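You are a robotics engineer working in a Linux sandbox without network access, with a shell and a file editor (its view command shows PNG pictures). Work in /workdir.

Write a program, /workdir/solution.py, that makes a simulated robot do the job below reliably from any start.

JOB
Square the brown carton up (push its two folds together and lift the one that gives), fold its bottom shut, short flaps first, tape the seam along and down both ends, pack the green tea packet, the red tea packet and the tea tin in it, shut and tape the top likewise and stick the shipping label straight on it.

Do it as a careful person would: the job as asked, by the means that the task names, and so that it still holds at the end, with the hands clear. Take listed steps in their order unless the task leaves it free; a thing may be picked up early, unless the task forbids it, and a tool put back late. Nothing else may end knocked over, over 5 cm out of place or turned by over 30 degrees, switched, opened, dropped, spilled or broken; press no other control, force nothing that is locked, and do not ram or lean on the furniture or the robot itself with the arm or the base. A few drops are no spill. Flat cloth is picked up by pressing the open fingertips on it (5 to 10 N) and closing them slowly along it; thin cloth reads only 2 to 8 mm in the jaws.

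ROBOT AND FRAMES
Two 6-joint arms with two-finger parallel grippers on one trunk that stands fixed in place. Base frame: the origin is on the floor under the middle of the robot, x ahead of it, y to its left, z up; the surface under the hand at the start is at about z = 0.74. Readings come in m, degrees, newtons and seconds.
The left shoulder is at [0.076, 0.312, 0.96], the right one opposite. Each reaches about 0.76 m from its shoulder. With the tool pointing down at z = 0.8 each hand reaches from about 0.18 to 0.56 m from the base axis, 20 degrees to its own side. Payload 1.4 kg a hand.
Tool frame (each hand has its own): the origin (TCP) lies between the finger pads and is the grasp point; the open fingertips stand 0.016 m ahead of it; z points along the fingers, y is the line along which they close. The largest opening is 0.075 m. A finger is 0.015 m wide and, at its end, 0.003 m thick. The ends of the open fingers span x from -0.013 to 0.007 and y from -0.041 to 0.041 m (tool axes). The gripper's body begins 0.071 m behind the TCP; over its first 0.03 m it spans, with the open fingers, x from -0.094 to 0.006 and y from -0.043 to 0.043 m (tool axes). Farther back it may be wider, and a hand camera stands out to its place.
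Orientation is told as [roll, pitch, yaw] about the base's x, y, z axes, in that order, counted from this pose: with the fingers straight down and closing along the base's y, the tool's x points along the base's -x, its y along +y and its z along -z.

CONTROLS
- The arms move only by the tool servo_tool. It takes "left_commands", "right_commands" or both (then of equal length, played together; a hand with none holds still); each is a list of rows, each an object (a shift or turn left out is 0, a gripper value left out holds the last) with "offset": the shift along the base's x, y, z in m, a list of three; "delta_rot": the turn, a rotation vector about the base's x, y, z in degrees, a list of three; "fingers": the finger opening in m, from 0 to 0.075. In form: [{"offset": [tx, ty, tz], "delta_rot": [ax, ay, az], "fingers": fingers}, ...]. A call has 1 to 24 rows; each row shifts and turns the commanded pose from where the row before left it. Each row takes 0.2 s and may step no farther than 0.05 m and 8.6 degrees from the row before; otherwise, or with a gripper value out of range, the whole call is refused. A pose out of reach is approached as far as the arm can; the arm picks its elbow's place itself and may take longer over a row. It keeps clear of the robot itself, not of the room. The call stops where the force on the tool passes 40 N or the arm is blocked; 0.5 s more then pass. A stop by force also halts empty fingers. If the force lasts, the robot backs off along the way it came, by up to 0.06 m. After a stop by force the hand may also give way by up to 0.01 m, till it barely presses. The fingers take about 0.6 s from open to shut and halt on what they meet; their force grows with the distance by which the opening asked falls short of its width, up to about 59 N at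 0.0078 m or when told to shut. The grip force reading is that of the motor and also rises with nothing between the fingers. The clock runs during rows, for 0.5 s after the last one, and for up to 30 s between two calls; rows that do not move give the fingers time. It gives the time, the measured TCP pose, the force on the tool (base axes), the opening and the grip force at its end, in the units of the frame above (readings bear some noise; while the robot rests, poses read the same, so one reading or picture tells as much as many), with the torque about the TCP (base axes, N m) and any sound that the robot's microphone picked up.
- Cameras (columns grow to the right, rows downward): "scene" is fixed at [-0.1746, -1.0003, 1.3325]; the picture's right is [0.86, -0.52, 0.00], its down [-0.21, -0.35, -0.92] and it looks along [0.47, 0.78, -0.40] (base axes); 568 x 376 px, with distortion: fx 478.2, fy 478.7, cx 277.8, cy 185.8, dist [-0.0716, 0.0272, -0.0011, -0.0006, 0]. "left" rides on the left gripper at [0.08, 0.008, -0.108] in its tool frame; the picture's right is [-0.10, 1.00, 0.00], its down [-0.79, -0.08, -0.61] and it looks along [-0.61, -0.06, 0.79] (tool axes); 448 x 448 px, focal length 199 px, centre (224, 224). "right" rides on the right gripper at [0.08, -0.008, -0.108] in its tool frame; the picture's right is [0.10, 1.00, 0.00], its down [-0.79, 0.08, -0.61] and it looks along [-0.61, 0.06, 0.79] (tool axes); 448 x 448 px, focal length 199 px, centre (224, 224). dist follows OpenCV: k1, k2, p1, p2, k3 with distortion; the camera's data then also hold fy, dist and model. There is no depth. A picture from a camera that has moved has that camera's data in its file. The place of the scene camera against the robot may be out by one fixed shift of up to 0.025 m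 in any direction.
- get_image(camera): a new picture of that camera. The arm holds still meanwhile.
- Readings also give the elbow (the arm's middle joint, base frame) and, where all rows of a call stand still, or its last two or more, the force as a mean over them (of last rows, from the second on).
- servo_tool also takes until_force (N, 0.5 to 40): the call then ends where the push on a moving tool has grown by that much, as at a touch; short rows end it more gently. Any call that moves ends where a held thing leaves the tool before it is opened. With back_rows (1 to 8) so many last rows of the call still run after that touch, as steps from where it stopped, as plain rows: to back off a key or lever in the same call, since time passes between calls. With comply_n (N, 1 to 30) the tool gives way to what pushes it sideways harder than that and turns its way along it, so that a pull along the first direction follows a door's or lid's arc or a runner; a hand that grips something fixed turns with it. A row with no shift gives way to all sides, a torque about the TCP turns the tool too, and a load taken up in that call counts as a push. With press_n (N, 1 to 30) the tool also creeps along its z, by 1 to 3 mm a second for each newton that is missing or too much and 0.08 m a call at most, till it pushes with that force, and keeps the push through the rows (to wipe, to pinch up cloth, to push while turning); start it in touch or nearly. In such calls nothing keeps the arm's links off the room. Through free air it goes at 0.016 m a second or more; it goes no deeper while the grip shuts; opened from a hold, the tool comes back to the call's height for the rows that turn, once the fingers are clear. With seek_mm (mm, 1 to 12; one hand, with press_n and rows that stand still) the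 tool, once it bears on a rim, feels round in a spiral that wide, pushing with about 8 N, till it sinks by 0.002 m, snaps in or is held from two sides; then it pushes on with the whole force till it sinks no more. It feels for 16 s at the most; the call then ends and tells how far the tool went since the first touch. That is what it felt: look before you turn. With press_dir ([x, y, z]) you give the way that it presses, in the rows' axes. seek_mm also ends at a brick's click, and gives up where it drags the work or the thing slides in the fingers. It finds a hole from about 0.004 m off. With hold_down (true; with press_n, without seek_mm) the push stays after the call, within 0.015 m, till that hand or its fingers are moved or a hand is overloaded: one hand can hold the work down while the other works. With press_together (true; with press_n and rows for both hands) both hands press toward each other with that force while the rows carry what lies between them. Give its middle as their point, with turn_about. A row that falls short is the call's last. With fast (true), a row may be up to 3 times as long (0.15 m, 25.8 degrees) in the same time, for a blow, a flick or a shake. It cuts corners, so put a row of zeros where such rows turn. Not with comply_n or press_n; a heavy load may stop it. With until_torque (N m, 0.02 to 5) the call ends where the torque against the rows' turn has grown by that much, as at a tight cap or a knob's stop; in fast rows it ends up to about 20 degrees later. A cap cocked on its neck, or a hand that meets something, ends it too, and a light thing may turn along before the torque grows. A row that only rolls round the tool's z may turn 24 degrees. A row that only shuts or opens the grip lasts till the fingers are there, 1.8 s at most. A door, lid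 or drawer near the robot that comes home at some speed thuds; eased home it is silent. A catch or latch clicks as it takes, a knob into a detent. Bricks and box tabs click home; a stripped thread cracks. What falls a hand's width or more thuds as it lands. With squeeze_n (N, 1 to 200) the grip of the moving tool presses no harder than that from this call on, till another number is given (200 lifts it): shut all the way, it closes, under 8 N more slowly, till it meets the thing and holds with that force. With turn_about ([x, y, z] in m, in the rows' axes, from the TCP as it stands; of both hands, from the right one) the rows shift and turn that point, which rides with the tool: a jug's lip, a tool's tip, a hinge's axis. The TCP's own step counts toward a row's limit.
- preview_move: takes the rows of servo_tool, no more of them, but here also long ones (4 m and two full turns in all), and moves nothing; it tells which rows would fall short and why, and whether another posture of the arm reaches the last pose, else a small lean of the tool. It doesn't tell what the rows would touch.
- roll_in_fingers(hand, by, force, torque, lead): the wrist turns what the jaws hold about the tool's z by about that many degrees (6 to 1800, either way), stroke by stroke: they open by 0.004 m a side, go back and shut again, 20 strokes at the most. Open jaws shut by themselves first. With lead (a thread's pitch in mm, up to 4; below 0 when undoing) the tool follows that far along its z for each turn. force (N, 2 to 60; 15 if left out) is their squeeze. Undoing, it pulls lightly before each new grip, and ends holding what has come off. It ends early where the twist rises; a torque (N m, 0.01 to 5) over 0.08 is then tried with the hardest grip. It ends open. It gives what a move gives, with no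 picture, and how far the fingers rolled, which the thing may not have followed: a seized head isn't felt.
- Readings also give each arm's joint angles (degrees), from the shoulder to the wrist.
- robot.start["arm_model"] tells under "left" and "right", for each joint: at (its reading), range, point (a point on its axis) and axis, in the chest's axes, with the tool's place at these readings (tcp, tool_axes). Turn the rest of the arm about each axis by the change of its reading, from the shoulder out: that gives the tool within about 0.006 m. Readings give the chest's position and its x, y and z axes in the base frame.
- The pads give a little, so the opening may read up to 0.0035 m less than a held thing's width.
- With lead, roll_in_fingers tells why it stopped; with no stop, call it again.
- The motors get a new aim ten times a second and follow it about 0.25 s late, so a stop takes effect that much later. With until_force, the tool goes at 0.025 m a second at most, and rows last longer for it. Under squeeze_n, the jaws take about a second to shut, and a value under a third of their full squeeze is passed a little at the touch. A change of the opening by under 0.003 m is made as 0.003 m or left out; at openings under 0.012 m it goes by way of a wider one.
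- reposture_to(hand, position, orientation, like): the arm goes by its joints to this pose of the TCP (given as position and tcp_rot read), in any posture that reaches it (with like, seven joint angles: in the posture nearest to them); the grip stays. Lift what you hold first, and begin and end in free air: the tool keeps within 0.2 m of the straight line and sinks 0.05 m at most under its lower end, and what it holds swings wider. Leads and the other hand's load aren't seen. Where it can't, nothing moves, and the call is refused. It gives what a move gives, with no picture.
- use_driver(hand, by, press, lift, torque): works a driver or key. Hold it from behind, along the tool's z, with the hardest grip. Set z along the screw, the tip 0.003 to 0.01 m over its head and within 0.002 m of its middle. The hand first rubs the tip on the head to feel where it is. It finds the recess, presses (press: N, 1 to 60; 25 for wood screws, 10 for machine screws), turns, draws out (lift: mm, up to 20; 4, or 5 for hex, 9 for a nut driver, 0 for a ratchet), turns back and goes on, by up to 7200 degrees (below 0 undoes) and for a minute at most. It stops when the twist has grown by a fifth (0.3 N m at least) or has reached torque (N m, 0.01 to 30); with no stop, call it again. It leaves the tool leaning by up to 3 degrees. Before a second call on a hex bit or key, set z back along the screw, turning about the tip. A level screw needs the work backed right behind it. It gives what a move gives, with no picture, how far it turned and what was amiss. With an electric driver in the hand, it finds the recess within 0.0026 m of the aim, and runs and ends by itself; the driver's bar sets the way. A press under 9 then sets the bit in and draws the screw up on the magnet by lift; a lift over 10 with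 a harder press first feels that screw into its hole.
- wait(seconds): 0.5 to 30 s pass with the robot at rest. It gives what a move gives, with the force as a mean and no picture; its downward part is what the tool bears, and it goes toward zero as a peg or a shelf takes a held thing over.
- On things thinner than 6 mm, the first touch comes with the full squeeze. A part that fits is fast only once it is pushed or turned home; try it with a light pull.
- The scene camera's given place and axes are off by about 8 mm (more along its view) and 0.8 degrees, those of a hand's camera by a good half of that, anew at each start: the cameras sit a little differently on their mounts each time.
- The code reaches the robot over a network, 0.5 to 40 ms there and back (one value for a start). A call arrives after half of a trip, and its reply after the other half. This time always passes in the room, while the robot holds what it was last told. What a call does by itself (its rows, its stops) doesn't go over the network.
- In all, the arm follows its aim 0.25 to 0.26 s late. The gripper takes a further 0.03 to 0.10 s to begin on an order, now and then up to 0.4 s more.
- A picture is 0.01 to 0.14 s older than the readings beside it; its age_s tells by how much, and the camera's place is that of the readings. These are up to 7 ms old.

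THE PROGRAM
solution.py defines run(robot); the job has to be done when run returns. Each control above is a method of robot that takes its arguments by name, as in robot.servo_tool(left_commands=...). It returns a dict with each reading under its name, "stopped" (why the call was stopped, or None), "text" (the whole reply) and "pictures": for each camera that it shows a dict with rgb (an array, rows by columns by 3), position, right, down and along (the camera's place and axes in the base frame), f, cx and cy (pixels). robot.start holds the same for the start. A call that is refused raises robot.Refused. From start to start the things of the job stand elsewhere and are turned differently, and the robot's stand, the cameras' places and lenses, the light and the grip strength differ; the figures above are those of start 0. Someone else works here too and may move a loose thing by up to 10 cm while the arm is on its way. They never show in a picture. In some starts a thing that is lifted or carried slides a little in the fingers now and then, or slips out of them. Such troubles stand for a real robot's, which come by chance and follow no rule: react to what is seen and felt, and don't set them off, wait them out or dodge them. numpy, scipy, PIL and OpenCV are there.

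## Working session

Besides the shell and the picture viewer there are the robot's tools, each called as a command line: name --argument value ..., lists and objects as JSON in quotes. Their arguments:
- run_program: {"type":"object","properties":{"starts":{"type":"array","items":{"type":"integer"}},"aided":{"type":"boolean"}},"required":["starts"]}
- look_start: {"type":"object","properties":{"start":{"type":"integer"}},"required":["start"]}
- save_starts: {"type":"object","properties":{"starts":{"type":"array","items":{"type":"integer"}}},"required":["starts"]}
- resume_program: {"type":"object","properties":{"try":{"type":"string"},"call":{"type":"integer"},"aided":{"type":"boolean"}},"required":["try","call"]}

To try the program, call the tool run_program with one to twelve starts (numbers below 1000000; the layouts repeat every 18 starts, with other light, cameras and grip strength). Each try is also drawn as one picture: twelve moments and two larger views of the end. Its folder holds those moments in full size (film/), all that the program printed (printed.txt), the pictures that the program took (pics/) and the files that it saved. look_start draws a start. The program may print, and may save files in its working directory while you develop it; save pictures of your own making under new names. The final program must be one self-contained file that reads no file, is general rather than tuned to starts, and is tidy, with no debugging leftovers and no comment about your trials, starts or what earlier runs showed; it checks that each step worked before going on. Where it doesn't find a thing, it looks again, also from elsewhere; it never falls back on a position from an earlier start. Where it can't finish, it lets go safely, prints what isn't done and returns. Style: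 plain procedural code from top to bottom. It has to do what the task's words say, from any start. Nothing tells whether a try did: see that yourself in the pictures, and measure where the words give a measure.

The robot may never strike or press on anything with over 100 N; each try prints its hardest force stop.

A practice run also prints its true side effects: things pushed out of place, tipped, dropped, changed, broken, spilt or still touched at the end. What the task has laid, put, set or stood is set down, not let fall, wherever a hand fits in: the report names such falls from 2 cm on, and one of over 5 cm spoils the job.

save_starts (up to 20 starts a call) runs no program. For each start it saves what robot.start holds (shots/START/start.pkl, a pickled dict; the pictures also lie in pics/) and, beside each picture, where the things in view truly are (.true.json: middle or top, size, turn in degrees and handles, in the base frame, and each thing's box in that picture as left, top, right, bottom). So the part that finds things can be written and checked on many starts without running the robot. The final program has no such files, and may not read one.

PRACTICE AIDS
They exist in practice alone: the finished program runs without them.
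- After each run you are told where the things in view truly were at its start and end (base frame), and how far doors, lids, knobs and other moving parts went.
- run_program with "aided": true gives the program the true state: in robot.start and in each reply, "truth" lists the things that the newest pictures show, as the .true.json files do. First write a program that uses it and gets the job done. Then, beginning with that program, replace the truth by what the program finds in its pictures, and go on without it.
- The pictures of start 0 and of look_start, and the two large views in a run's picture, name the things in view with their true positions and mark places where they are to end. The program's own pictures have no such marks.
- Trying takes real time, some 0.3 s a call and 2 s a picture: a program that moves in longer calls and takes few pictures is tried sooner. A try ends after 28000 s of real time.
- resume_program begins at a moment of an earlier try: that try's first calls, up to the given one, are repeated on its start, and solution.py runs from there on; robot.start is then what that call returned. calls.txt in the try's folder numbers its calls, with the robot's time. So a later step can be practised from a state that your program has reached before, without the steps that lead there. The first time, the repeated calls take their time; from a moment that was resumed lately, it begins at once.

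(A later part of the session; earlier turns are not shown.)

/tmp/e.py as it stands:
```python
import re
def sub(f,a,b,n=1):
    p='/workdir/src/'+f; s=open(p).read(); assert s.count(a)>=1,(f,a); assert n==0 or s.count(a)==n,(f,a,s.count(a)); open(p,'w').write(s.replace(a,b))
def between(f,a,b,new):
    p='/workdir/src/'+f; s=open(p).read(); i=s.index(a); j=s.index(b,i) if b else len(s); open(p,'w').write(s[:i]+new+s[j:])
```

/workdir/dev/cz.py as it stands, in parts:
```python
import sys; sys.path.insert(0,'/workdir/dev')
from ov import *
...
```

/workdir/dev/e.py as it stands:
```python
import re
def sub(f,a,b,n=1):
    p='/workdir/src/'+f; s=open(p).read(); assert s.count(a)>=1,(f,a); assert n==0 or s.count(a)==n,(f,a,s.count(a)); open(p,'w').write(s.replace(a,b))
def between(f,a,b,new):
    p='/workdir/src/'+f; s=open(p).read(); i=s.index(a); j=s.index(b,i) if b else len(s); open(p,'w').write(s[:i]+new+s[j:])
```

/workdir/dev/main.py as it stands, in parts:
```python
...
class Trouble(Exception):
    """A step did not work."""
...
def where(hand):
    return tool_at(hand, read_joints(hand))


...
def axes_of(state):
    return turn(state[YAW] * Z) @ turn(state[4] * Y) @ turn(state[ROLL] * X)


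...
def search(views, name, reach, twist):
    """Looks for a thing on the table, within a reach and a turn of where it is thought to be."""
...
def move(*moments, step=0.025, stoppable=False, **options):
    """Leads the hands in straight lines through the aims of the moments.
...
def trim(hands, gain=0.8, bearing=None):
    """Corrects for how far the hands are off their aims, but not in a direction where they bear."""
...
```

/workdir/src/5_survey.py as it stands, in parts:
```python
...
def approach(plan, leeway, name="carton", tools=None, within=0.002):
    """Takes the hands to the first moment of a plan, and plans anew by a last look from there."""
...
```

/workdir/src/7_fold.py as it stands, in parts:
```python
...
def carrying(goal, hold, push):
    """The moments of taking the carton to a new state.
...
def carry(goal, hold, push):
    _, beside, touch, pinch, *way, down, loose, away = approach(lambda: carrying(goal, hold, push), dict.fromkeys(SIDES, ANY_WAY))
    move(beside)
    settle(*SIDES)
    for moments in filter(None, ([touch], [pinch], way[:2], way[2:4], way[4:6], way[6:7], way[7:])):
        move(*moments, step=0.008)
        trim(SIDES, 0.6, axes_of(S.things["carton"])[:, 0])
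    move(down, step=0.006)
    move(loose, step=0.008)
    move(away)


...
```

```bash
cd /workdir; cat > /tmp/p.py <<'E'
import sys; sys.path.insert(0,'/workdir/dev')
from e import *
sub('7_fold.py','''    _, beside, touch, pinch, *way, down, loose, away = approach(lambda: carrying(goal, hold, push), dict.fromkeys(SIDES, ANY_WAY))
''','''    leeway = ANY_WAY if goal[ROLL] == S.things["carton"][ROLL] else [15 * X, 15 * Y, 10 * Z]
    _, beside, touch, pinch, *way, down, loose, away = approach(lambda: carrying(goal, hold, push), dict.fromkeys(SIDES, leeway))
''')
sub('7_fold.py','''        trim(SIDES, 0.6, axes_of(S.things["carton"])[:, 0])
    move(down''','''        along = axes_of(S.things["carton"])[:, 0]
        if sum(side * (S.aim[hand].point - where(hand)[0]) @ along for hand, side in SIDES.items()) > 0.012:
            raise Trouble("the carton slipped from between the hands")
        trim(SIDES, 0.6, along)
    move(down''')
E
python /tmp/p.py; sed -n 84,235p src/7_fold.py; awk -F'[][ ]' '$2>=625 && $2<=700' runs/079_start96/log.txt | grep -v " pic " | cut -c1-200
```

```text
    settle(*SIDES)
    move(down, step=0.01)
    play({hand: [S.joints[hand]] * 6 for hand in SIDES}, dict.fromkeys(SIDES, [0] * 6))
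    for moment in bending + bending[-1:] * 2:
        move(moment, step=0.008)
        trim(SIDES, 0.6)
    wait(15)
    S.bias = {hand: 0.3 * bias for hand, bias in S.bias.items()}
    move(square, step=0.008)
    play({hand: [S.joints[hand]] * 4 for hand in SIDES}, dict.fromkeys(SIDES, [0.03] * 4))
    move(away, step=0.015)


def bring(place, yaw):
    """Shifts the standing carton to a place and a turn, unless it is there."""
    for _ in range(6):
        look("carton")
        state = S.things["carton"]
        if abs(state[WALLS] - 90) > 6 and state[BOTTOM[:2]].max() < 15:
            straighten()
        elif np.any(np.abs(state[[0, 1, YAW]] - [*place[:2], yaw]) > [0.018, 0.018, 6]):
            carry(placed(place, yaw), 0.02 * Z @ axes_of(state), 4 if state[ROLL] == 180 else 6)
        else:
            return
    raise Trouble("the carton does not go to its place")


def upper_flaps():
    """The near and the far long flap, then the short ones."""
    return BOTTOM if S.things["carton"][ROLL] == 180 else TOP[[1, 0, 2, 3]]


def with_flaps(flaps, angle):
    state = S.things["carton"].copy()
    state[flaps] = angle
    return state


def fold(plan, leeway, bearing=None):
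    """Folds flaps by a plan, holds them at the deepest and lets them rise again.

    Gives False, with the hands clear, where a flap did not follow."""
    _, beside, *moments = approach(plan, leeway)
    deepest = np.argmax([moment["carton"][upper_flaps()].sum() for moment in moments])
    move(beside)
    settle(*SIDES)
    for moment in moments[:deepest + 1] + [moments[deepest]] * 2:
        move(moment, step=0.012)
        if any(lag(hand) > (0.022 if moment[hand].force.any() else 0.035) for hand in SIDES):
            back_off()
            return False
        for hand in SIDES:
            trim([hand], 0.6, bearing if moment[hand].force.any() else None)
    wait(15)
    S.bias = {hand: 0.5 * bias for hand, bias in S.bias.items()}
    move(*moments[deepest + 1:], step=0.012)
    return True


def check_flaps(folded, flaps, expected, least):
    look("carton", [with_flaps(flaps, expected * folded)], flaps)
    if not folded or S.things["carton"][flaps].min() < least:
        raise Trouble("a flap stands up again")


def on_short_flaps(angle, reach, gap=0, push=0):
    """Each hand's shut fingertips are on one of the upper short flaps."""
    centre, along, _ = carton_axes()
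    moment = dict(carton=with_flaps(upper_flaps()[2:], angle))
    for hand, side in SIDES.items():
        out, normal = side * along, swing(side * along, Z, angle)
        point = centre + SHORT_HINGE * Z + LENGTH / 2 * out + reach * swing(Z, -out, angle) + (0.0045 + gap) * normal
        moment[hand] = Aim(point, turn(-20 * along) @ pointing(32, heading(-out), -side * 10), -push * normal, 0)
    return moment


def fold_short_flaps():
    """Folds the short flaps on into the carton, so that they spring back to nearly level."""
    def plan():
        stages = ([(0, 0.075, 0.05), (0, 0.058, 0.015)] + [(angle, 0.056, 0, min(1 + angle / 12, 4.5)) for angle in range(0, 129, 16)]
                  + [(110, 0.05, 0, 2), (90, 0.05), (70, 0.05), (60, 0.05, 0.02), (0, 0.11, 0.02)])
        return [on_short_flaps(*stage) for stage in stages]

    if S.attempt:
        bring(S.spot, 90)
    check_flaps(fold(plan, dict.fromkeys(SIDES, [15 * X, 6 * Y, 30 * Z])), upper_flaps()[2:], 80, 65)


def spanning(ahead, rise, push=0):
    """Each finger of the open right hand is on a short flap, or both are on the near long flap."""
    centre, along, across = carton_axes()
    return Aim(centre + ahead * across + (SHORT_HINGE + rise) * Z, leaning(along, 0, 18, 0), -push * Z, OPEN)


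def on_edge(hand, angle, rise=0, back=0):
    """The side of the shut fingers bears down on a long flap's edge, so that the carton keeps its stand.

    Drawn back, their tips are on the flap's face, out of the other flap's way."""
    (centre, along, across), side = carton_axes(), SIDES[hand]
    edge = centre + LONG_HINGE * Z + side * (0.078 * along - (WIDTH + CARD) / 2 * across) + (FLAP - back) * swing(Z, side * across, angle)
    force = np.interp(angle, [0, 15, 35], [1, 2, 0]) * side * across - (np.interp(angle, [25, 66], [9, 5.5]) + 70 * back) * Z
    axes = pointing(76 + 4 * side, heading(across) - 40 * side, 0)
    beyond = np.interp(angle, [20, 60], [0.021 - 0.005 * side, 0.016]) * (back == 0)
    return Aim(edge + rise * Z + axes @ [-0.008, 0, beyond], axes, force * (rise == 0), 0)


def fold_long_flaps():
    """Folds the near long flap while the right hand keeps the short ones down, which would block it; then the far one.

    In between, the right hand holds the near flap while the left one steps back from its edge."""
    def moment(near, far, short, left, right):
        return dict(left=left, right=right, carton=with_flaps(upper_flaps(), [near, far, short, short]))

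    def angles(first):
        return np.linspace(first, 91, int(91 - first) // 10 + 2)

    def plan():
        near, far = S.things["carton"][upper_flaps()[:2]]
        ahead, holding, stepped_back = 0.022 * (far < 15), spanning(-0.022, 0.008, 8), on_edge("left", 91, 0, 0.02)
        above = spanning(ahead, 0.12)
        down = spanning(ahead, -0.005, 3) if far < 15 else above
        crossing = (spanning(ahead, 0.025 if far < 15 else 0.1), spanning(-0.022, 0.025), spanning(-0.022, 0.009), holding)
        change = ([(on_edge("left", 91), right) for right in crossing]
                  + [(left, holding) for left in (on_edge("left", 91, 0.017), on_edge("left", 91, 0.017, 0.02), stepped_back)]
                  + [(stepped_back, right) for right in (spanning(-0.022, 0.12), on_edge("right", far, 0.04), on_edge("right", far, 0.005))])
        return ([moment(near, far, 80, on_edge("left", near, 0.04), above),
                 moment(near, far, 80, on_edge("left", near, 0.012), spanning(ahead, 0.035) if far < 15 else above),
                 moment(near, far, 90, on_edge("left", near, 0.003), down)]
                + [moment(angle, far, 90, on_edge("left", angle), down) for angle in angles(near)]
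                + [moment(91, far, 90, *hands) for hands in change]
                + [moment(91, angle, 90, stepped_back, on_edge("right", angle)) for angle in angles(far)]
                + [moment(angle, angle, 88, on_edge("left", angle, rise, 0.02), on_edge("right", angle, rise))
                   for angle, rise in ((70, 0.003), (53, 0.008), (53, 0.05))])

    if S.attempt:
        look("carton", flaps=upper_flaps()[:2])
        bring(S.spot, 90)
    check_flaps(fold(plan, dict.fromkeys(SIDES, [12 * X, 3 * Y]), Z), upper_flaps()[:2], 53, 45)
    S.things["carton"][upper_flaps()[2:]] = 88


[625 939s] _flaps/fold/approach/travel/follow l e=[-4 -2 -1]/1 F=[-5  4 -1] g0 (436 -282 792) r-0 p-0 y92.9 w88.0 [90 90 90 nan|10 -1 -1 -1]
[626 942s] _flaps/fold/approach/travel/follow r e=[-2 -3  2]/1 F=[-3  2  0] g0 (436 -282 792) r-0 p-0 y92.9 w88.0 [nan nan 90 90|10 -1 -1 -1]
[627 944s] hort_flaps/fold/approach/look/wait (436 -282 792) r-0 p-0 y92.9 w88.0 [nan nan 90 90|10 -1 -1 -1]
[630 944s] ##   look carton 0.5 slr 0.45 (430 -282 792) r0 p0 y93.3 w87.9 [90 90 90 90|0 0 0 0] TRUE (437 -282 792) r0 p-0 y92.9 w88.0 [nan nan 90 90|10 -1 -1 -1] cpu1
[631 946s] fold_short_flaps/fold/move l e=[-1 -6  1]/1 F=[-3  4  0] g0 r e=[-5 -1  2]/1 F=[ 5 -2  0] g0 (437 -282 792) r-0 p-0 y92.9 w88.0 [90 nan 90 90|10 -1 -1 -1]
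[632 946s] fold_short_flaps/fold/settle/move l e=[-1  1 -3]/1 F=[ 2 -4  0] g0 r e=[ 1 -2  1]/1 F=[-3  2  0] g0 (437 -282 792) r-0 p-0 y92.9 w88.0 [90 nan 90 90|10 -1 -1 -1]
[633 947s] fold_short_flaps/fold/settle/move l e=[ 0  2 -4]/1 F=[ 0  1 -4] g0 r e=[ 2  0 -1]/1 F=[-5  3 -1] g0 (437 -282 792) r-0 p-0 y92.9 w88.0 [90 nan 90 90|10 -1 -1 -1]
[634 948s] fold_short_flaps/fold/settle/move l e=[-1  1 -1]/0 F=[ 2 -3 -2] g0 r e=[0 2 0]/1 F=[-4  3  0] g0 (437 -282 792) r-0 p-0 y92.9 w88.0 [90 nan 90 90|10 -1 -1 -1]
[635 949s] fold_short_flaps/fold/move l e=[-1 -1  5]/1 F=[-4  6 -2] g0 r e=[1 1 0]/1 F=[ 4 -4  0] g0 (436 -282 792) r0 p-0 y92.9 w88.0 [nan 90 90 90|10 -1 2 1]
[636 950s] fold_short_flaps/fold/move l e=[ 0 14 -2]/3 F=[-6 13  3] g0 r e=[  3 -11  -1]/3 F=[  1 -11   5] g0 (436 -282 792) r-0 p-0 y92.9 w88.0 [90 nan 90 90|10 -1 2 3]
[637 951s] fold_short_flaps/fold/move l e=[-3 27  0]/6 F=[-6 24 19] g0 r e=[  4 -24   2]/6 F=[ -8 -21  18] g0 (436 -282 792) r0 p-0 y92.9 w88.0 [90 nan 90 90|10 -1 2 3]
[638 952s] fold_short_flaps/fold/back_off l e=[1 0 1]/3 F=[-1 10 16] g0 r e=[-1 -1  0]/3 F=[ -6 -11  15] g0 (437 -282 792) r-0 p-0 y92.9 w88.0 [90 nan 90 90|10 -1 2 3]
[639 954s] fold_short_flaps/fold/back_off l e=[-4  2 36]/2 F=[-5 13 -4] g0 r e=[ 0  1 40]/1 F=[ 1 -8 -3] g0 (433 -283 827) r1 p1 y93.9 w88.0 [nan 90 90 90|10 -1 2 3]
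[640 955s] _short_flaps/check_flaps/look/wait (429 -283 827) r2 p1 y93.8 w88.0 [nan 90 90 90|10 -1 2 3]
[643 955s] ##   look carton inf slr 0.26 (426 -279 792) r0 p0 y93.4 w87.5 [90 90 90 90|0 0 18 1] TRUE (429 -283 827) r2 p1 y93.8 w88.0 [nan 90 90 90|10 -1 2 3] cpu2
[644 959s] aps/look/glance/face/travel/follow r e=[-11  25  10]/7 F=[ 2 -3  3] g0 (396 -289 792) r0 p-0 y83.9 w88.0 [90 90 90 90|11 -1 1 1]
[645 960s] aps/look/glance/face/travel/follow r e=[-2  1  1]/1 F=[2 0 1] g0 (396 -289 792) r0 p-0 y83.9 w88.0 [90 90 90 90|11 -1 1 1]
[646 961s] flaps/check_flaps/look/glance/wait (396 -289 792) r0 p-0 y83.9 w88.0 [90 90 90 90|11 -1 1 1]
[647 961s] ##   look carton inf slrr 0.23 (426 -277 792) r0 p0 y93.5 w88.1 [90 90 90 90|0 0 15 65] TRUE (396 -289 792) r0 p-0 y83.9 w88.0 [90 90 90 nan|11 -1 1 1] cpu2
[648 965s] aps/look/glance/face/travel/follow l e=[ -1 -26  12]/7 F=[ 3 -6  2] g0 (396 -289 792) r0 p-0 y83.9 w88.0 [90 90 90 nan|11 -1 1 1]
[649 966s] aps/look/glance/face/travel/follow l e=[-1  6 -1]/2 F=[ 5 -6  2] g0 (396 -289 792) r0 p-0 y83.9 w88.0 [90 90 90 nan|11 -1 1 1]
[650 967s] flaps/check_flaps/look/glance/wait (396 -289 792) r0 p-0 y83.9 w88.0 [90 90 90 nan|11 -1 1 1]
[651 967s] ##   look carton 0.6 slrrl 0.30 (391 -292 792) r0 p0 y84.5 w87.8 [90 90 90 90|0 0 0 0] TRUE (396 -289 792) r0 p-0 y83.9 w88.0 [90 90 90 nan|11 -1 1 1] cpu2
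[651 967s] ## PRINT Could not fold the short top flaps: a flap stands up again.
[652 970s] fold_short_flaps/bring/look/wait (396 -289 792) r0 p-0 y83.9 w88.0 [90 90 90 nan|11 -1 1 1]
[655 970s] ##   look carton 0.6 slr 0.42 (390 -290 792) r0 p0 y84.3 w87.5 [90 90 90 90|0 0 0 0] TRUE (396 -289 792) r0 p-0 y83.9 w88.0 [90 90 90 nan|11 -1 1 1] cpu1
[656 976s] bring/carry/approach/travel/follow l e=[2 2 2]/1 F=[ 2 -4 -1] g0 (396 -289 792) r0 p-0 y83.9 w88.0 [nan nan 90 nan|11 -1 1 1]
[657 978s] bring/carry/approach/travel/follow r e=[ 1 -4 -1]/1 F=[0 0 0] g0 (396 -289 792) r0 p-0 y83.9 w88.0 [nan nan 90 90|11 -1 1 1]
[658 980s] aps/bring/carry/approach/look/wait (396 -289 792) r0 p-0 y83.9 w88.0 [nan nan 90 90|11 -1 1 1]
[661 980s] ##   look carton 0.5 slr 0.42 (391 -289 792) r0 p0 y84.3 w88.1 [90 90 90 90|0 0 0 0] TRUE (396 -289 792) r0 p-0 y83.9 w88.0 [nan nan 90 90|11 -1 1 1] cpu1
[662 982s] fold_short_flaps/bring/carry/move l e=[0 2 2]/1 F=[0 0 2] g0 r e=[-2  0 -1]/1 F=[-1 -2  2] g0 (396 -289 792) r0 p-0 y83.9 w88.0 [90 90 90 90|nan -1 1 1]
[663 983s] hort_flaps/bring/carry/settle/move l e=[1 0 2]/1 F=[0 0 2] g0 r e=[ 1 -1  0]/1 F=[ 1 -1  1] g0 (396 -289 792) r0 p-0 y83.9 w88.0 [90 90 90 90|nan -1 1 1]
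[664 984s] hort_flaps/bring/carry/settle/move l e=[ 0 -2  1]/1 F=[0 1 1] g0 r e=[1 0 0]/0 F=[ 0  1 -1] g0 (396 -289 792) r0 p-0 y83.9 w88.0 [90 90 90 90|nan -1 1 1]
[665 984s] hort_flaps/bring/carry/settle/move l e=[ 0 -1  1]/0 F=[-1 -1  1] g0 r e=[1 0 0]/0 F=[0 1 0] g0 (396 -289 792) r0 p-0 y83.9 w88.0 [90 90 90 90|nan -1 1 1]
[666 986s] fold_short_flaps/bring/carry/move l e=[ 2  0 -1]/1 F=[-2  5  1] g0 r e=[ 1 -2  1]/1 F=[ 1 -4 -1] g0 (397 -289 792) r-0 p-0 y83.7 w88.0 [90 90 90 90|nan -1 1 1]
[667 986s] fold_short_flaps/bring/carry/move l e=[ 1 -3  1]/1 F=[0 6 0] g0 r e=[1 1 0]/0 F=[-2 -8 -1] g0 (398 -289 792) r-0 p-0 y83.8 w88.0 [90 90 90 90|nan -1 1 1]
[668 988s] fold_short_flaps/bring/carry/move l e=[-1 -3  0]/1 F=[ 3  2 -2] g0 r e=[ 0 -1  1]/1 F=[-2 -7  1] g0 (406 -277 793) r-0 p0 y85.9 w88.0 [90 90 90 90|nan -1 1 1]
[669 989s] fold_short_flaps/bring/carry/move l e=[-1 -2 -1]/0 F=[ 4  1 -2] g0 r e=[-1 -1  0]/0 F=[-3 -4  0] g0 (414 -262 793) r-0 p1 y88.0 w88.0 [90 90 90 90|nan -1 1 1]
[670 991s] fold_short_flaps/bring/carry/move l e=[-2 -2 -2]/0 F=[ 3  2 -3] g0 r e=[-3 -1 -1]/1 F=[-3 -3  0] g0 (422 -247 793) r0 p0 y89.4 w88.0 [90 90 90 90|nan -1 1 1]
[671 992s] fold_short_flaps/bring/carry/move l e=[-1 -1  1]/0 F=[0 8 0] g0 r e=[-1  0  0]/1 F=[-2 -6  2] g0 (424 -247 793) r-0 p-0 y89.9 w88.0 [90 90 90 90|nan -1 1 1]
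[672 993s] fold_short_flaps/bring/carry/move l e=[ 1  1 -2]/1 F=[ 2 -3 -2] g0 r e=[ 0 -3  0]/1 F=[-2  2  2] g0 (424 -246 792) r-0 p-0 y90.0 w88.0 [90 90 90 90|nan nan 1 1]
[673 994s] fold_short_flaps/bring/carry/move l e=[ 6 -4  5]/2 F=[ 1  0 -2] g0 r e=[ 9 -6  0]/2 F=[ 0  1 -2] g0 (424 -247 792) r0 p0 y90.0 w88.0 [nan nan 90 90|11 -1 1 1]
[674 995s] fold_short_flaps/bring/look/wait (424 -247 792) r0 p0 y90.0 w88.0 [nan nan 90 90|11 -1 1 1]
[677 995s] ##   look carton 0.5 slr 0.41 (418 -245 792) r0 p0 y90.1 w88.1 [90 90 90 90|0 0 0 0] TRUE (424 -247 792) r0 p0 y90.0 w88.0 [nan nan 90 90|11 -1 1 1] cpu1
[678 1003s] _flaps/fold/approach/travel/follow l e=[ 1 -2  4]/1 F=[-4  4 -2] g0 (424 -247 792) r0 p0 y90.0 w88.0 [nan nan 90 90|11 -1 1 1]
[679 1006s] _flaps/fold/approach/travel/follow r e=[ 1 -3  0]/1 F=[-4  2 -1] g0 (424 -247 792) r0 p0 y90.0 w88.0 [nan nan 90 90|11 -1 1 1]
[680 1007s] hort_flaps/fold/approach/look/wait (424 -247 792) r0 p0 y90.0 w88.0 [nan nan 90 90|11 -1 1 1]
[683 1007s] ##   look carton 0.5 slr 0.43 (417 -246 792) r0 p0 y90.5 w88.4 [90 90 90 90|0 0 0 0] TRUE (424 -247 792) r0 p0 y90.0 w88.0 [nan nan 90 90|11 -1 1 1] cpu1
[684 1009s] fold_short_flaps/fold/move l e=[ 3 -2  4]/1 F=[-3  4 -1] g0 r e=[-1 -1 -1]/1 F=[ 3 -2  0] g0 (424 -246 792) r-0 p-0 y90.0 w88.0 [nan nan 90 90|11 -1 1 1]
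[685 1010s] fold_short_flaps/fold/settle/move l e=[ 0  3 -2]/1 F=[-2  2 -2] g0 r e=[ 3 -3  0]/1 F=[1 0 0] g0 (424 -246 792) r-0 p-0 y90.0 w88.0 [nan nan 90 90|11 -1 1 1]
[686 1010s] fold_short_flaps/fold/settle/move l e=[-1  0  0]/0 F=[ 2 -3  1] g0 r e=[ 1 -1  0]/0 F=[-3  2 -1] g0 (424 -246 792) r-0 p-0 y90.0 w88.0 [nan nan 90 90|11 -1 1 1]
[687 1011s] fold_short_flaps/fold/move l e=[ 0 -3  4]/1 F=[-5  7  1] g0 r e=[0 1 1]/1 F=[ 2 -6  2] g0 (425 -248 792) r-0 p-0 y90.3 w88.0 [nan 90 90 90|11 -1 2 3]
[688 1012s] fold_short_flaps/fold/move l e=[-1 12  3]/2 F=[-5 14 12] g0 r e=[  1 -14   1]/3 F=[ -2 -14   9] g0 (425 -248 792) r0 p0 y90.4 w88.0 [nan 90 90 90|11 -1 2 3]
[689 1013s] fold_short_flaps/fold/move l e=[-2 26  3]/5 F=[-5 23 25] g0 r e=[  0 -26   1]/7 F=[ -9 -23  24] g0 (425 -248 792) r0 p-0 y90.4 w88.0 [nan 90 90 90|11 -1 2 3]
[690 1015s] fold_short_flaps/fold/back_off l e=[1 1 4]/3 F=[-4 14 23] g0 r e=[ 1 -1  2]/4 F=[ -7 -15  23] g0 (425 -248 792) r0 p-0 y90.4 w88.0 [nan 90 90 90|11 -1 2 3]
[691 1016s] fold_short_flaps/fold/back_off l e=[-7 -1 27]/2 F=[-4  7 -3] g0 r e=[-3 10 41]/3 F=[ 0 -1 -2] g0 (416 -240 799) r0 p-4 y89.6 w88.0 [90 nan 90 90|11 -1 2 1]
[692 1017s] _short_flaps/check_flaps/look/wait (416 -252 792) r-0 p-0 y89.5 w88.0 [90 nan 90 90|11 -1 1 1]
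[695 1017s] ##   look carton 0.6 slr 0.36 (410 -251 792) r0 p0 y89.8 w88.2 [90 90 90 90|0 0 2 3] TRUE (416 -252 792) r-0 p-0 y89.5 w88.0 [90 nan 90 90|11 -1 1 1] cpu2
[695 1017s] ## PRINT Could not fold the short top flaps: a flap stands up again.
[696 1021s] back_off l e=[ 0 -4 56]/1 F=[-4  5 -2] g0 (416 -252 792) r-0 p0 y89.5 w88.0 [90 90 nan 90|11 -1 1 1]
[697 1022s] fold_short_flaps/bring/look/wait (416 -252 792) r-0 p0 y89.5 w88.0 [90 90 nan 90|11 -1 1 1]
[700 1022s] ##   look carton 0.6 slr 0.45 (410 -251 792) r0 p0 y89.8 w87.6 [90 90 90 90|0 0 2 3] TRUE (416 -252 792) r-0 p-0 y89.5 w88.0 [90 90 90 90|11 -1 1 1] cpu1
```

```bash
cd /workdir; python - <<'E'
import re,glob
for run in sorted(glob.glob('runs/079_start*'))+sorted(glob.glob('runs/076_start*')):
    last=None; out=[]
    for l in open(run+'/log.txt'):
        if 'step 11' in l: break
        m=re.search(r'\|(\S+) (\S+) (\S+) (\S+)\]',l)
        if m and '##' not in l:
            v=[float(x) for x in m.groups()]
            if last is None: last=[0]*4
            for i in range(4):
                if v[i]==v[i] and abs(v[i]-last[i])>=4:
                    out.append('%s %s f%d=%.0f'%(l.split()[0],l.split()[2][-22:],i,v[i])); last[i]=v[i]
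    print(run[5:],'; '.join(out[:7]))
E
```

```text
079_start100 [209 d_long_flaps/fold/move f1=4; [216 d_long_flaps/fold/move f1=0; [230 d_long_flaps/fold/move f0=4; [231 d_long_flaps/fold/move f1=-4; [237 d_long_flaps/fold/move f1=-0; [342 pe_seam/roll_tape/move f0=-0
079_start101 [212 d_long_flaps/fold/move f1=5; [219 d_long_flaps/fold/move f1=-0; [234 d_long_flaps/fold/move f0=5; [234 d_long_flaps/fold/move f1=-4; [239 d_long_flaps/fold/move f1=-0; [265 seal/bring/carry/move f0=1
079_start103 [208 d_long_flaps/fold/move f1=4; [214 d_long_flaps/fold/move f1=0; [230 d_long_flaps/fold/move f0=6; [230 d_long_flaps/fold/move f1=-4; [232 d_long_flaps/fold/move f0=2; [240 d_long_flaps/fold/wait f1=-0; [501 within_reach/take/move f2=5
079_start90 [159 >/turn_over/carry/move f1=5; [160 >/turn_over/carry/move f1=1; [236 d_long_flaps/fold/move f1=5; [244 d_long_flaps/fold/move f1=0; [259 d_long_flaps/fold/move f0=6; [259 d_long_flaps/fold/move f1=-4; [265 d_long_flaps/fold/move f0=2
079_start91 [213 d_long_flaps/fold/move f1=5; [219 d_long_flaps/fold/move f1=1; [235 d_long_flaps/fold/move f0=6; [235 d_long_flaps/fold/move f1=-4; [236 d_long_flaps/fold/move f0=2; [236 d_long_flaps/fold/move f1=-0
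079_start93 [213 d_long_flaps/fold/move f1=4; [214 d_long_flaps/fold/move f0=-4; [219 d_long_flaps/fold/move f0=0; [219 d_long_flaps/fold/move f1=0; [235 d_long_flaps/fold/move f0=5; [235 d_long_flaps/fold/move f1=-5; [241 d_long_flaps/fold/move f1=-1
079_start94 
079_start95 [207 d_long_flaps/fold/move f1=6; [217 d_long_flaps/fold/move f1=1; [223 d_long_flaps/fold/move f0=-4; [223 d_long_flaps/fold/move f1=8; [226 d_long_flaps/fold/move f0=0; [226 d_long_flaps/fold/move f1=3; [231 d_long_flaps/fold/move f0=4
079_start96 [213 d_long_flaps/fold/move f1=4; [220 d_long_flaps/fold/move f1=-0; [234 d_long_flaps/fold/move f0=4; [408 >/turn_over/carry/move f0=0; [415 >/turn_over/carry/move f0=27; [416 back_off f0=19; [417 back_off f0=15
079_start97 [212 d_long_flaps/fold/move f1=4; [218 d_long_flaps/fold/move f1=0; [233 d_long_flaps/fold/move f0=4; [234 d_long_flaps/fold/move f1=-5; [240 d_long_flaps/fold/move f1=-1; [353 seal/tape_seam/move f0=0
079_start98 [238 d_long_flaps/fold/move f1=4; [246 d_long_flaps/fold/move f1=-0; [260 d_long_flaps/fold/move f0=4; [261 d_long_flaps/fold/move f1=-5; [267 d_long_flaps/fold/move f1=-1
079_start99 [262 d_long_flaps/fold/move f0=-4; [262 d_long_flaps/fold/move f1=5; [267 d_long_flaps/fold/move f0=-0; [268 d_long_flaps/fold/move f1=1; [284 d_long_flaps/fold/move f0=4; [284 d_long_flaps/fold/move f1=-3; [285 d_long_flaps/fold/move f0=0
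076_start74 [216 /bring/straighten/move f0=4; [220 /bring/straighten/move f0=0; [290 d_long_flaps/fold/move f1=5; [298 d_long_flaps/fold/move f1=1; [303 d_long_flaps/fold/move f1=5; [304 d_long_flaps/fold/move f0=-4; [306 d_long_flaps/fold/move f0=-0
076_start76 [281 >/turn_over/carry/move f0=-5; [282 >/turn_over/carry/move f0=-1; [383 d_long_flaps/fold/move f1=4; [388 d_long_flaps/fold/move f1=0; [390 d_long_flaps/fold/move f0=3; [394 d_long_flaps/fold/move f0=-4; [394 d_long_flaps/fold/move f1=6
076_start77 [260 d_long_flaps/fold/move f1=5; [274 d_long_flaps/fold/move f0=-5; [275 d_long_flaps/fold/move f1=10; [277 d_long_flaps/fold/move f0=1; [277 d_long_flaps/fold/move f1=3; [282 d_long_flaps/fold/move f0=5; [282 d_long_flaps/fold/move f1=-1
076_start81 [212 d_long_flaps/fold/move f1=4; [217 d_long_flaps/fold/move f1=0; [223 d_long_flaps/fold/move f1=4; [224 d_long_flaps/fold/move f0=-4; [257 d_long_flaps/fold/move f0=3; [266 d_long_flaps/fold/move f0=-3; [268 d_long_flaps/fold/move f1=8
076_start82 [209 d_long_flaps/fold/move f1=4; [216 d_long_flaps/fold/move f1=-0; [223 d_long_flaps/fold/move f1=4; [224 d_long_flaps/fold/move f0=-4; [225 d_long_flaps/fold/move f0=-0; [229 d_long_flaps/fold/move f1=-0; [230 d_long_flaps/fold/move f0=4
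076_start83 [213 d_long_flaps/fold/move f1=4; [220 d_long_flaps/fold/move f1=-0; [227 d_long_flaps/fold/move f1=4; [233 d_long_flaps/fold/move f1=-0; [234 d_long_flaps/fold/move f0=4; [235 d_long_flaps/fold/move f1=-5; [237 d_long_flaps/fold/move f1=-1
076_start84 [251 d_long_flaps/fold/move f1=5; [252 d_long_flaps/fold/move f0=-5; [254 d_long_flaps/fold/move f0=0; [258 d_long_flaps/fold/move f1=-0; [259 d_long_flaps/fold/move f0=5; [260 d_long_flaps/fold/move f1=-4; [263 d_long_flaps/fold/move f1=-0
076_start85 [211 d_long_flaps/fold/move f1=4; [218 d_long_flaps/fold/move f1=-0; [223 d_long_flaps/fold/move f0=-4; [223 d_long_flaps/fold/move f1=5; [226 d_long_flaps/fold/move f0=-0; [229 d_long_flaps/fold/move f1=1; [231 d_long_flaps/fold/move f0=5
076_start86 [211 d_long_flaps/fold/move f1=4; [226 d_long_flaps/fold/move f0=-6; [226 d_long_flaps/fold/move f1=10; [229 d_long_flaps/fold/move f0=0; [229 d_long_flaps/fold/move f1=3; [234 d_long_flaps/fold/move f0=5; [234 d_long_flaps/fold/move f1=-1
076_start87 [244 d_long_flaps/fold/move f1=4; [251 d_long_flaps/fold/move f1=-1; [256 d_long_flaps/fold/move f1=4; [263 d_long_flaps/fold/move f1=-0; [264 d_long_flaps/fold/move f0=4; [265 d_long_flaps/fold/move f1=-4; [267 d_long_flaps/fold/move f1=-0
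076_start88 [172 rease/raise_walls/move f2=4; [172 rease/raise_walls/move f3=-4; [277 d_long_flaps/fold/move f1=4; [285 d_long_flaps/fold/move f1=0; [297 d_long_flaps/fold/move f0=5; [298 d_long_flaps/fold/move f1=-4; [327 seal/bring/carry/move f0=1
076_start89 [209 d_long_flaps/fold/move f1=5; [217 d_long_flaps/fold/move f1=1; [222 d_long_flaps/fold/move f1=5; [223 d_long_flaps/fold/move f0=-4; [225 d_long_flaps/fold/move f0=-0; [256 d_long_flaps/fold/move f1=1; [259 d_long_flaps/fold/move f1=6
```

```bash
cd /workdir; sed -n 1,190p src/8b_pack.py; for s in 96 97 100 101 103; do n=$(grep "fingers missed" runs/079_start$s/notes.txt | head -1 | sed 's/\[\([0-9]*\) .*/\1/'); echo == $s $n;  awk -F'[][ ]' -v A=$((n-9)) -v B=$((n+5)) '$2>=A && $2<=B' runs/079_start$s/log.txt | grep -v " pic " | sed 's/([0-9 -]*) r[-0-9]* p[-0-9]* y[0-9.]* w[0-9.]* \[[0-9 a-z|-]*|[0-9 a-z-]*\]//g' | cut -c1-170; done
```

```text
# ---------------------------------------------------------------- packing

PACKING_YAW = 100


def in_carton(name):
    centre, along, across = carton_axes()
    offset = S.things[name][:3] - centre
    return abs(offset @ along) < LENGTH / 2 and abs(offset @ across) < WIDTH / 2


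def margin(name, state, others):
    """How far a thing in this state would be from the others."""
    points = outline(solids_of(name, state))[0]
    return clearance(np.c_[points, np.zeros(len(points))], [s for other in others if other != name for s in solids_of(other)]).min()


def packing_tool(name):
    """The slanted grip with which the hand and its camera fit between the carton's ends."""
    return gripping(np.array([0, 0, 0.026] if name == "tea tin" else [0.017, 0, 0.02]), pointing(35, 0, 0))


def best_turn(hand, name, state, tool):
    """The cost of taking a thing in this state, and by which of its turns that look alike."""
    return min((adapt([{hand: over(state + yaw * np.eye(6)[YAW], rise, 0.07)} for rise in (0, 0.1)], {hand: []}, {hand: tool}, [name])[0], yaw)
               for yaw in range(0, 360, 20 if name == "tea tin" else 180))


def set_within_reach(name):
    """The left hand sets a thing down beside the carton, where the right one can take it."""
    tools = [gripping(np.array([0, 0, 0.011 + tilt / 5500]), pointing(tilt, 0, 0)) for tilt in (28, 40, 48, 16, 4)]
    tool = S.tool["left"] if S.carried else min(tools, key=lambda tool: max(best_turn("left", name, S.things[name], tool)[0], 4))
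    spots = [np.r_[x, S.left_end - y, TABLE, 0, 0, yaw] for x in np.arange(S.near + 0.035, S.far - 0.08, 0.02)
             for y in (0.01, 0.03, 0.045, 0.06, 0.08) for yaw in ((0,) if name == "tea tin" else (-25, -10))]
    spots = [spot for spot in spots if margin(name, spot, S.things) > 0.007]
    if not spots:
        raise Trouble(f"there is no room for the {name}")
    spot = min(spots, key=lambda spot: best_turn("left", name, spot, tool)[0] + best_turn("right", name, spot, packing_tool(name))[0]
               - 50 * min(margin(name, spot, S.things), 0.03))
    spot[YAW] += best_turn("left", name, spot, tool)[1]
    if not S.carried:
        take("left", name, tool, [12 * Y], 15, best_turn("left", name, S.things[name], tool)[1], [spot])
        move(dict(left=shifted("left", 0.07 * Z)), step=0.012)
    set_down("left", spot)
    park("left")


def slot(name, end, far):
    """The state of a thing in one end of the carton: at its far side, leaning off that, or upright before that place."""
    centre, along, across = carton_axes()
    side, lean = (0.042, 19) if far else (-0.02, 0)
    place = centre + end * (0.069 if name == "tea tin" else 0.0535) * along + side * across - (SHORT_HINGE - CARD / 2) * Z
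    return np.r_[place, -end * lean, 0, heading(end * along)]


def lowering(name, end, far):
    state = slot(name, end, far)
    above, inside, down = (over(state, rise) for rise in (0.205, 0.11, 0.002 + 0.00045 * abs(state[ROLL])))
    return [dict(right=aim) for aim in (above._replace(axes=turn(-10 * Y) @ above.axes), inside, down)]


def put_in(name):
    """Takes a thing and sets it down in a free slot, first in those at the far side."""
    if "right" not in S.carried:
        if S.carried or best_turn("right", name, S.things[name], packing_tool(name))[0] > 12:
            set_within_reach(name)
        take("right", name, packing_tool(name), [], 20, best_turn("right", name, S.things[name], packing_tool(name))[1])
        move(dict(right=shifted("right", 0.08 * Z)), step=0.012)
    free = [(end, far) for end in (-1, 1) for far in (True, False) if (end, far) not in S.slots]
    end, far = sorted(free, key=lambda place: adapt(lowering(name, *place), {"right": []})[0] - 60 * place[1])[S.attempt // 2]
    above, inside, down = approach(lambda: lowering(name, end, far), {"right": []})
    move(above)
    settle("right")
    creep("right", inside["right"])
    creep("right", down["right"], 0.015, 0.012)
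    let_go("right", GRIPPED[name] + 0.008, slot(name, end, far))
    S.slots.append((end, far))
    S.bias["right"] *= 0.5
    move(inside, above, step=0.015)


def pack(name):
    if not S.carried:
        bring(S.packing_spot, PACKING_YAW)
        look(name, within=0.008)
    if S.carried or not in_carton(name):
        put_in(name)
        look(name, within=0.005)
    if not in_carton(name):
        raise Trouble(f"the {name} is not in the carton")
    del S.things[name]


# ---------------------------------------------------------------- labelling

DABS = ((0.043, 0.024), (0.043, -0.024), (0, -0.024), (0, 0.024), (-0.043, 0.024), (-0.043, -0.024))


def peeling(back, rise, opening=None):
    """The label is so far back from and above its place on the feeder."""
    state = S.things["feeder"]
    return {S.holder: Aim(state[:3] + axes_of(state) @ [-back, 0, 0.073 + rise], axes_of(state), 0 * Z, opening)}


def label_place():
    centre, along, across = carton_axes()
    return np.r_[centre + 0.03 * across + (LONG_HINGE + CARD) * Z, 0, 0, heading(-SIDES[S.holder] * along)]


def laying(ahead, rise):
    """The label's held end is so far ahead of and above its place on the carton. Held from the side, it hangs askew."""
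    aim = over(label_place(), rise)
    return {S.holder: aim._replace(point=aim.point + aim.axes @ [ahead, -0.25 * rise * (S.holder == "right"), 0])}


def dabbing(hand, x, y, rise, press=0):
    """A hand's shut fingertips are over this point of the label."""
    state, (tilt, twist) = label_place(), (30, 73) if hand == "right" else (45, 175)
    axes = pointing(tilt, S.things["carton"][YAW] - twist, 0)
    return {hand: Aim(state[:3] + axes_of(state) @ [x, y, rise], axes, -press * Z, 0)}


def fetch_label():
    """Takes the label by its free end: from the front, or from the side where the feeder faces away."""
    def plan():
        return [peeling(0.06, 0.03, 0.03), peeling(0.04, 0, 0.03), peeling(0, 0, 0.03), peeling(0.08, 0.04, 0), peeling(0.11, 0.12)]

    look("feeder", within=0.008)
    facing = abs(wrap(S.things["feeder"][YAW])) < 90
    S.holder, tip, toward = ("left", np.array([-0.043, 0, 0]), 0) if facing else ("right", np.array([-0.05, 0.019, 0]), -100)
    moments, leeway = plan() + [laying(0.018, 0.11), laying(0, 0.015)], {S.holder: [4 * X] if facing else [3 * Z]}
    _, tools = min((adapt(moments, leeway, {S.holder: gripping(tip, pointing(66, toward, roll))}) for roll in (90, -90)), key=lambda pair: pair[0])
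    _, before, at, *away = approach(plan, {S.holder: []}, "feeder", tools)
    move(before)
    settle(S.holder)
    creep(S.holder, at[S.holder])
    S.things["label"] = state_of(*at[S.holder][:2])
    hold(S.holder, "label", 200, 0.7)
    move(away[0], step=0.004)
    move(away[1], step=0.01)


def label_on_feeder():
    label = solids_of("feeder")[1]
    view = glance("left", label.centre, 0.25)
    points = label.centre + 0.5 * rim(label.half, False)[:, :3] @ label.axes.T
    return pixel(colour_map(view, "white"), project(view, points)).mean() > 0.4


def lay_label():
    """Lays the label's free end down, and presses it with the other hand while the holding one lets go."""
    other = OTHER[S.holder]
    approach(lambda: [laying(0.018, 0.11) | dabbing(other, 0.1, 0, 0.1), laying(0, 0.015) | dabbing(other, 0.02, 0, 0)],
             {S.holder: [], other: ANY_WAY})
    move(laying(0.018, 0.085), step=0.01)
    settle(S.holder)
    move(*[laying(*stage) for stage in ((0.018, 0.065), (0.015, 0.05), (0.008, 0.035), (0.003, 0.022), (0, 0.014))], step=0.005)
    move(dabbing(other, 0.025, 0, 0.025))
    settle(other)
    move(dabbing(other, 0.02, 0, 0, 8), step=0.006)
    let_go(S.holder, 0.012, label_place())
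    move(laying(-0.048, 0.024), step=0.004)
    move(laying(-0.1, 0.08), step=0.01)
    park(S.holder)
    move(dabbing(other, 0.02, 0, 0.015), step=0.008)


def dab_label():
    """The right hand dabs the label on, from its free end to the one that was held."""
    turn_hands([dabbing("right", x, y, 0) for x, y in DABS], {"right": ANY_WAY})
    if S.holder == "right":
        move(dict(left=shifted("left", 0.04 * Z)), step=0.012)
        park("left")
        travel(dabbing("right", 0.02, 0, 0.05))
        settle("right")
    for x, y in DABS:
        move(dabbing("right", x, y, 0.012))
        move(*[dabbing("right", x, y, *stage) for stage in ((0, 6), (0, 6), (0.012, 0))], step=0.006)
    withdraw(["right"], 0.1)


def stick_label():
    if not S.carried and (not S.attempt or label_on_feeder()):
        S.things.pop("label", None)
        fetch_label()
    if S.carried:
        lay_label()
        dab_label()
    if "label" not in S.things:
        raise Trouble("the label was not found")
== 96 524
[515 804s] <lambda>/pack/put_in/take/move r e=[-5 -5  2]/2 F=[-1  0  2] g70 
[516 805s] mbda>/pack/put_in/take/settle/move r e=[1 1 1]/0 F=[-1  0  2] g70 
[517 806s] mbda>/pack/put_in/take/settle/move r e=[1 2 0]/1 F=[-3 -2  1] g70 
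[518 807s] mbda>/pack/put_in/take/settle/move r e=[ 0  1 -1]/0 F=[-1 -2  0] g70 
[519 808s] ambda>/pack/put_in/take/creep/move r e=[0 0 2]/1 F=[-1  2  2] g70 
[520 809s] ambda>/pack/put_in/take/creep/move r e=[-2  0  0]/0 F=[0 0 2] g70 
[521 810s] ambda>/pack/put_in/take/creep/move r e=[0 0 1]/0 F=[0 0 2] g70 
[522 815s] lambda>/pack/put_in/take/hold/grip r e=[2 1 1]/1 F=[-1  0  0] g0 
[523 817s] lambda>/pack/put_in/take/hold/grip r e=[2 1 1]/1 F=[-1  0 -1] g0 
[524 819s] lambda>/pack/put_in/take/hold/grip r e=[2 1 1]/1 F=[-1  1  0] g73 
[524 819s] ## PRINT Could not pack the red tea packet: the fingers missed the red tea packet.
[525 820s] back_off r e=[-2  3 49]/0 F=[ 0  0 -3] g73 
[526 822s] back_off r e=[-2 -2 51]/0 F=[ 0  0 -3] g73 
[527 823s] <lambda>/pack/bring/look/wait 
[529 823s] ##   look carton 0.5 sr 0.47  TRUE  cpu1
== 97 548
[539 830s] /put_in/set_within_reach/take/move l e=[0 3 1]/1 F=[0 0 1] g68 
[540 830s] /set_within_reach/take/settle/move l e=[ 3  0 -1]/1 F=[0 0 1] g68 
[541 831s] /set_within_reach/take/settle/move l e=[ 1 -1 -1]/0 F=[-1  2  0] g68 
[542 832s] /set_within_reach/take/settle/move l e=[-1  1  0]/0 F=[0 0 0] g68 
[543 833s] n/set_within_reach/take/creep/move l e=[-1  0  2]/1 F=[0 0 2] g68 
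[544 834s] n/set_within_reach/take/creep/move l e=[-5  3  6]/1 F=[-2  0 14] g68 
[545 835s] n/set_within_reach/take/creep/move l e=[-11   8  10]/2 F=[-4 -1 24] g71 
[546 842s] in/set_within_reach/take/hold/grip l e=[-3  3  3]/1 F=[ 0 -1  8] g20 
[547 843s] in/set_within_reach/take/hold/grip l e=[-3  3  3]/1 F=[ 0 -1  8] g20 
[548 844s] in/set_within_reach/take/hold/grip l e=[ 2 -2  0]/1 F=[-1 -1  0] g73 
[548 844s] ## PRINT Could not pack the red tea packet: the fingers missed the red tea packet.
[549 846s] back_off l e=[ 1  0 48]/0 F=[ 1 -1 -3] g73 
[550 848s] back_off l e=[-1  1 52]/0 F=[ 1  0 -2] g73 
[551 849s] <lambda>/pack/bring/look/wait 
== 100 617
[609 903s] ##   look tea tin 0.9 sr 0.67 (320 109 746) r0 p0 y4.7 TRUE (328 110 768) y-93.0 t0 cpu1
[610 905s] <lambda>/pack/put_in/take/move r e=[-3 -6  0]/1 F=[ 0 -1  2] g70 
[611 906s] mbda>/pack/put_in/take/settle/move r e=[1 0 0]/1 F=[-3 -3  0] g70 
[612 907s] ambda>/pack/put_in/take/creep/move r e=[0 2 1]/1 F=[0 1 2] g70 
[613 908s] ambda>/pack/put_in/take/creep/move r e=[0 0 1]/0 F=[-1  0  2] g70 
[614 908s] ambda>/pack/put_in/take/creep/move r e=[0 1 1]/0 F=[ 0 -1  2] g70 
[615 914s] lambda>/pack/put_in/take/hold/grip r e=[0 2 0]/0 F=[0 0 1] g0 
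[616 915s] lambda>/pack/put_in/take/hold/grip r e=[0 2 0]/0 F=[ 0 -1  1] g0 
[617 917s] lambda>/pack/put_in/take/hold/grip r e=[1 2 0]/0 F=[-1 -2  1] g71 
[617 917s] ## PRINT Could not pack the tea tin: the fingers missed the tea tin.
[618 919s] back_off r e=[ 0  1 49]/1 F=[ 0  1 -3] g71 
[619 920s] back_off r e=[-2 -2 50]/0 F=[ 0  0 -2] g71 
[620 921s] <lambda>/pack/bring/look/wait 
[621 921s] ##   look carton 0.6 s 0.44  TRUE  cpu0
[622 923s] <lambda>/pack/look/wait 
== 101 630
[621 910s] <lambda>/pack/put_in/take/move r e=[-2 -2  3]/3 F=[-1  0  2] g70 
[622 911s] mbda>/pack/put_in/take/settle/move r e=[1 4 2]/1 F=[-4 -5  0] g70 
[623 912s] mbda>/pack/put_in/take/settle/move r e=[-2  0  0]/0 F=[-5 -6  0] g70 
[624 912s] mbda>/pack/put_in/take/settle/move r e=[-1 -1  0]/0 F=[-3 -5 -1] g70 
[625 913s] ambda>/pack/put_in/take/creep/move r e=[0 0 0]/0 F=[-1  0  2] g70 
[626 914s] ambda>/pack/put_in/take/creep/move r e=[-1  0 -2]/0 F=[-2 -3  0] g70 
[627 915s] ambda>/pack/put_in/take/creep/move r e=[ 0  1 -1]/0 F=[0 0 2] g70 
[628 920s] lambda>/pack/put_in/take/hold/grip r e=[ 0  2 -2]/1 F=[-1  1  0] g0 
[629 922s] lambda>/pack/put_in/take/hold/grip r e=[ 0  2 -3]/1 F=[0 0 1] g0 
[630 924s] lambda>/pack/put_in/take/hold/grip r e=[ 0  1 -3]/1 F=[0 1 1] g71 
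[630 924s] ## PRINT Could not pack the tea tin: the fingers missed the tea tin.
[631 925s] back_off r e=[-1  1 46]/0 F=[ 0  0 -2] g71 
[632 927s] back_off r e=[-2 -1 52]/0 F=[ 1  0 -3] g71 
[633 928s] <lambda>/pack/bring/look/wait 
[635 928s] ##   look carton 0.6 sr 0.49  TRUE  cpu1
== 103 488
[479 758s] <lambda>/pack/put_in/take/move r e=[-2 -2 -3]/1 F=[1 0 2] g70 
[480 758s] mbda>/pack/put_in/take/settle/move r e=[ 2  1 -2]/1 F=[ 2  1 -1] g70 
[481 759s] mbda>/pack/put_in/take/settle/move r e=[ 2  2 -1]/1 F=[ 1  2 -2] g70 
[482 760s] mbda>/pack/put_in/take/settle/move r e=[-2 -2  0]/1 F=[ 0 -1 -2] g70 
[483 761s] ambda>/pack/put_in/take/creep/move r e=[-1 -2  2]/1 F=[0 0 2] g70 
[484 762s] ambda>/pack/put_in/take/creep/move r e=[0 0 3]/0 F=[-1  0  2] g70 
[485 763s] ambda>/pack/put_in/take/creep/move r e=[7 2 6]/2 F=[0 1 7] g70 
[486 768s] lambda>/pack/put_in/take/hold/grip r e=[3 3 3]/1 F=[-1  0  1] g0 
[487 770s] lambda>/pack/put_in/take/hold/grip r e=[3 3 3]/1 F=[-1 -1  1] g0 
[488 771s] lambda>/pack/put_in/take/hold/grip r e=[3 2 2]/1 F=[0 0 0] g73 
[488 771s] ## PRINT Could not pack the green tea packet: the fingers missed the green tea packet.
[489 773s] back_off r e=[-2  1 48]/0 F=[ 0 -1 -2] g73 
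[490 774s] <lambda>/pack/bring/look/wait 
[492 774s] ##   look carton 0.6 sr 0.50  TRUE  cpu1
[493 776s] <lambda>/pack/look/wait 
```

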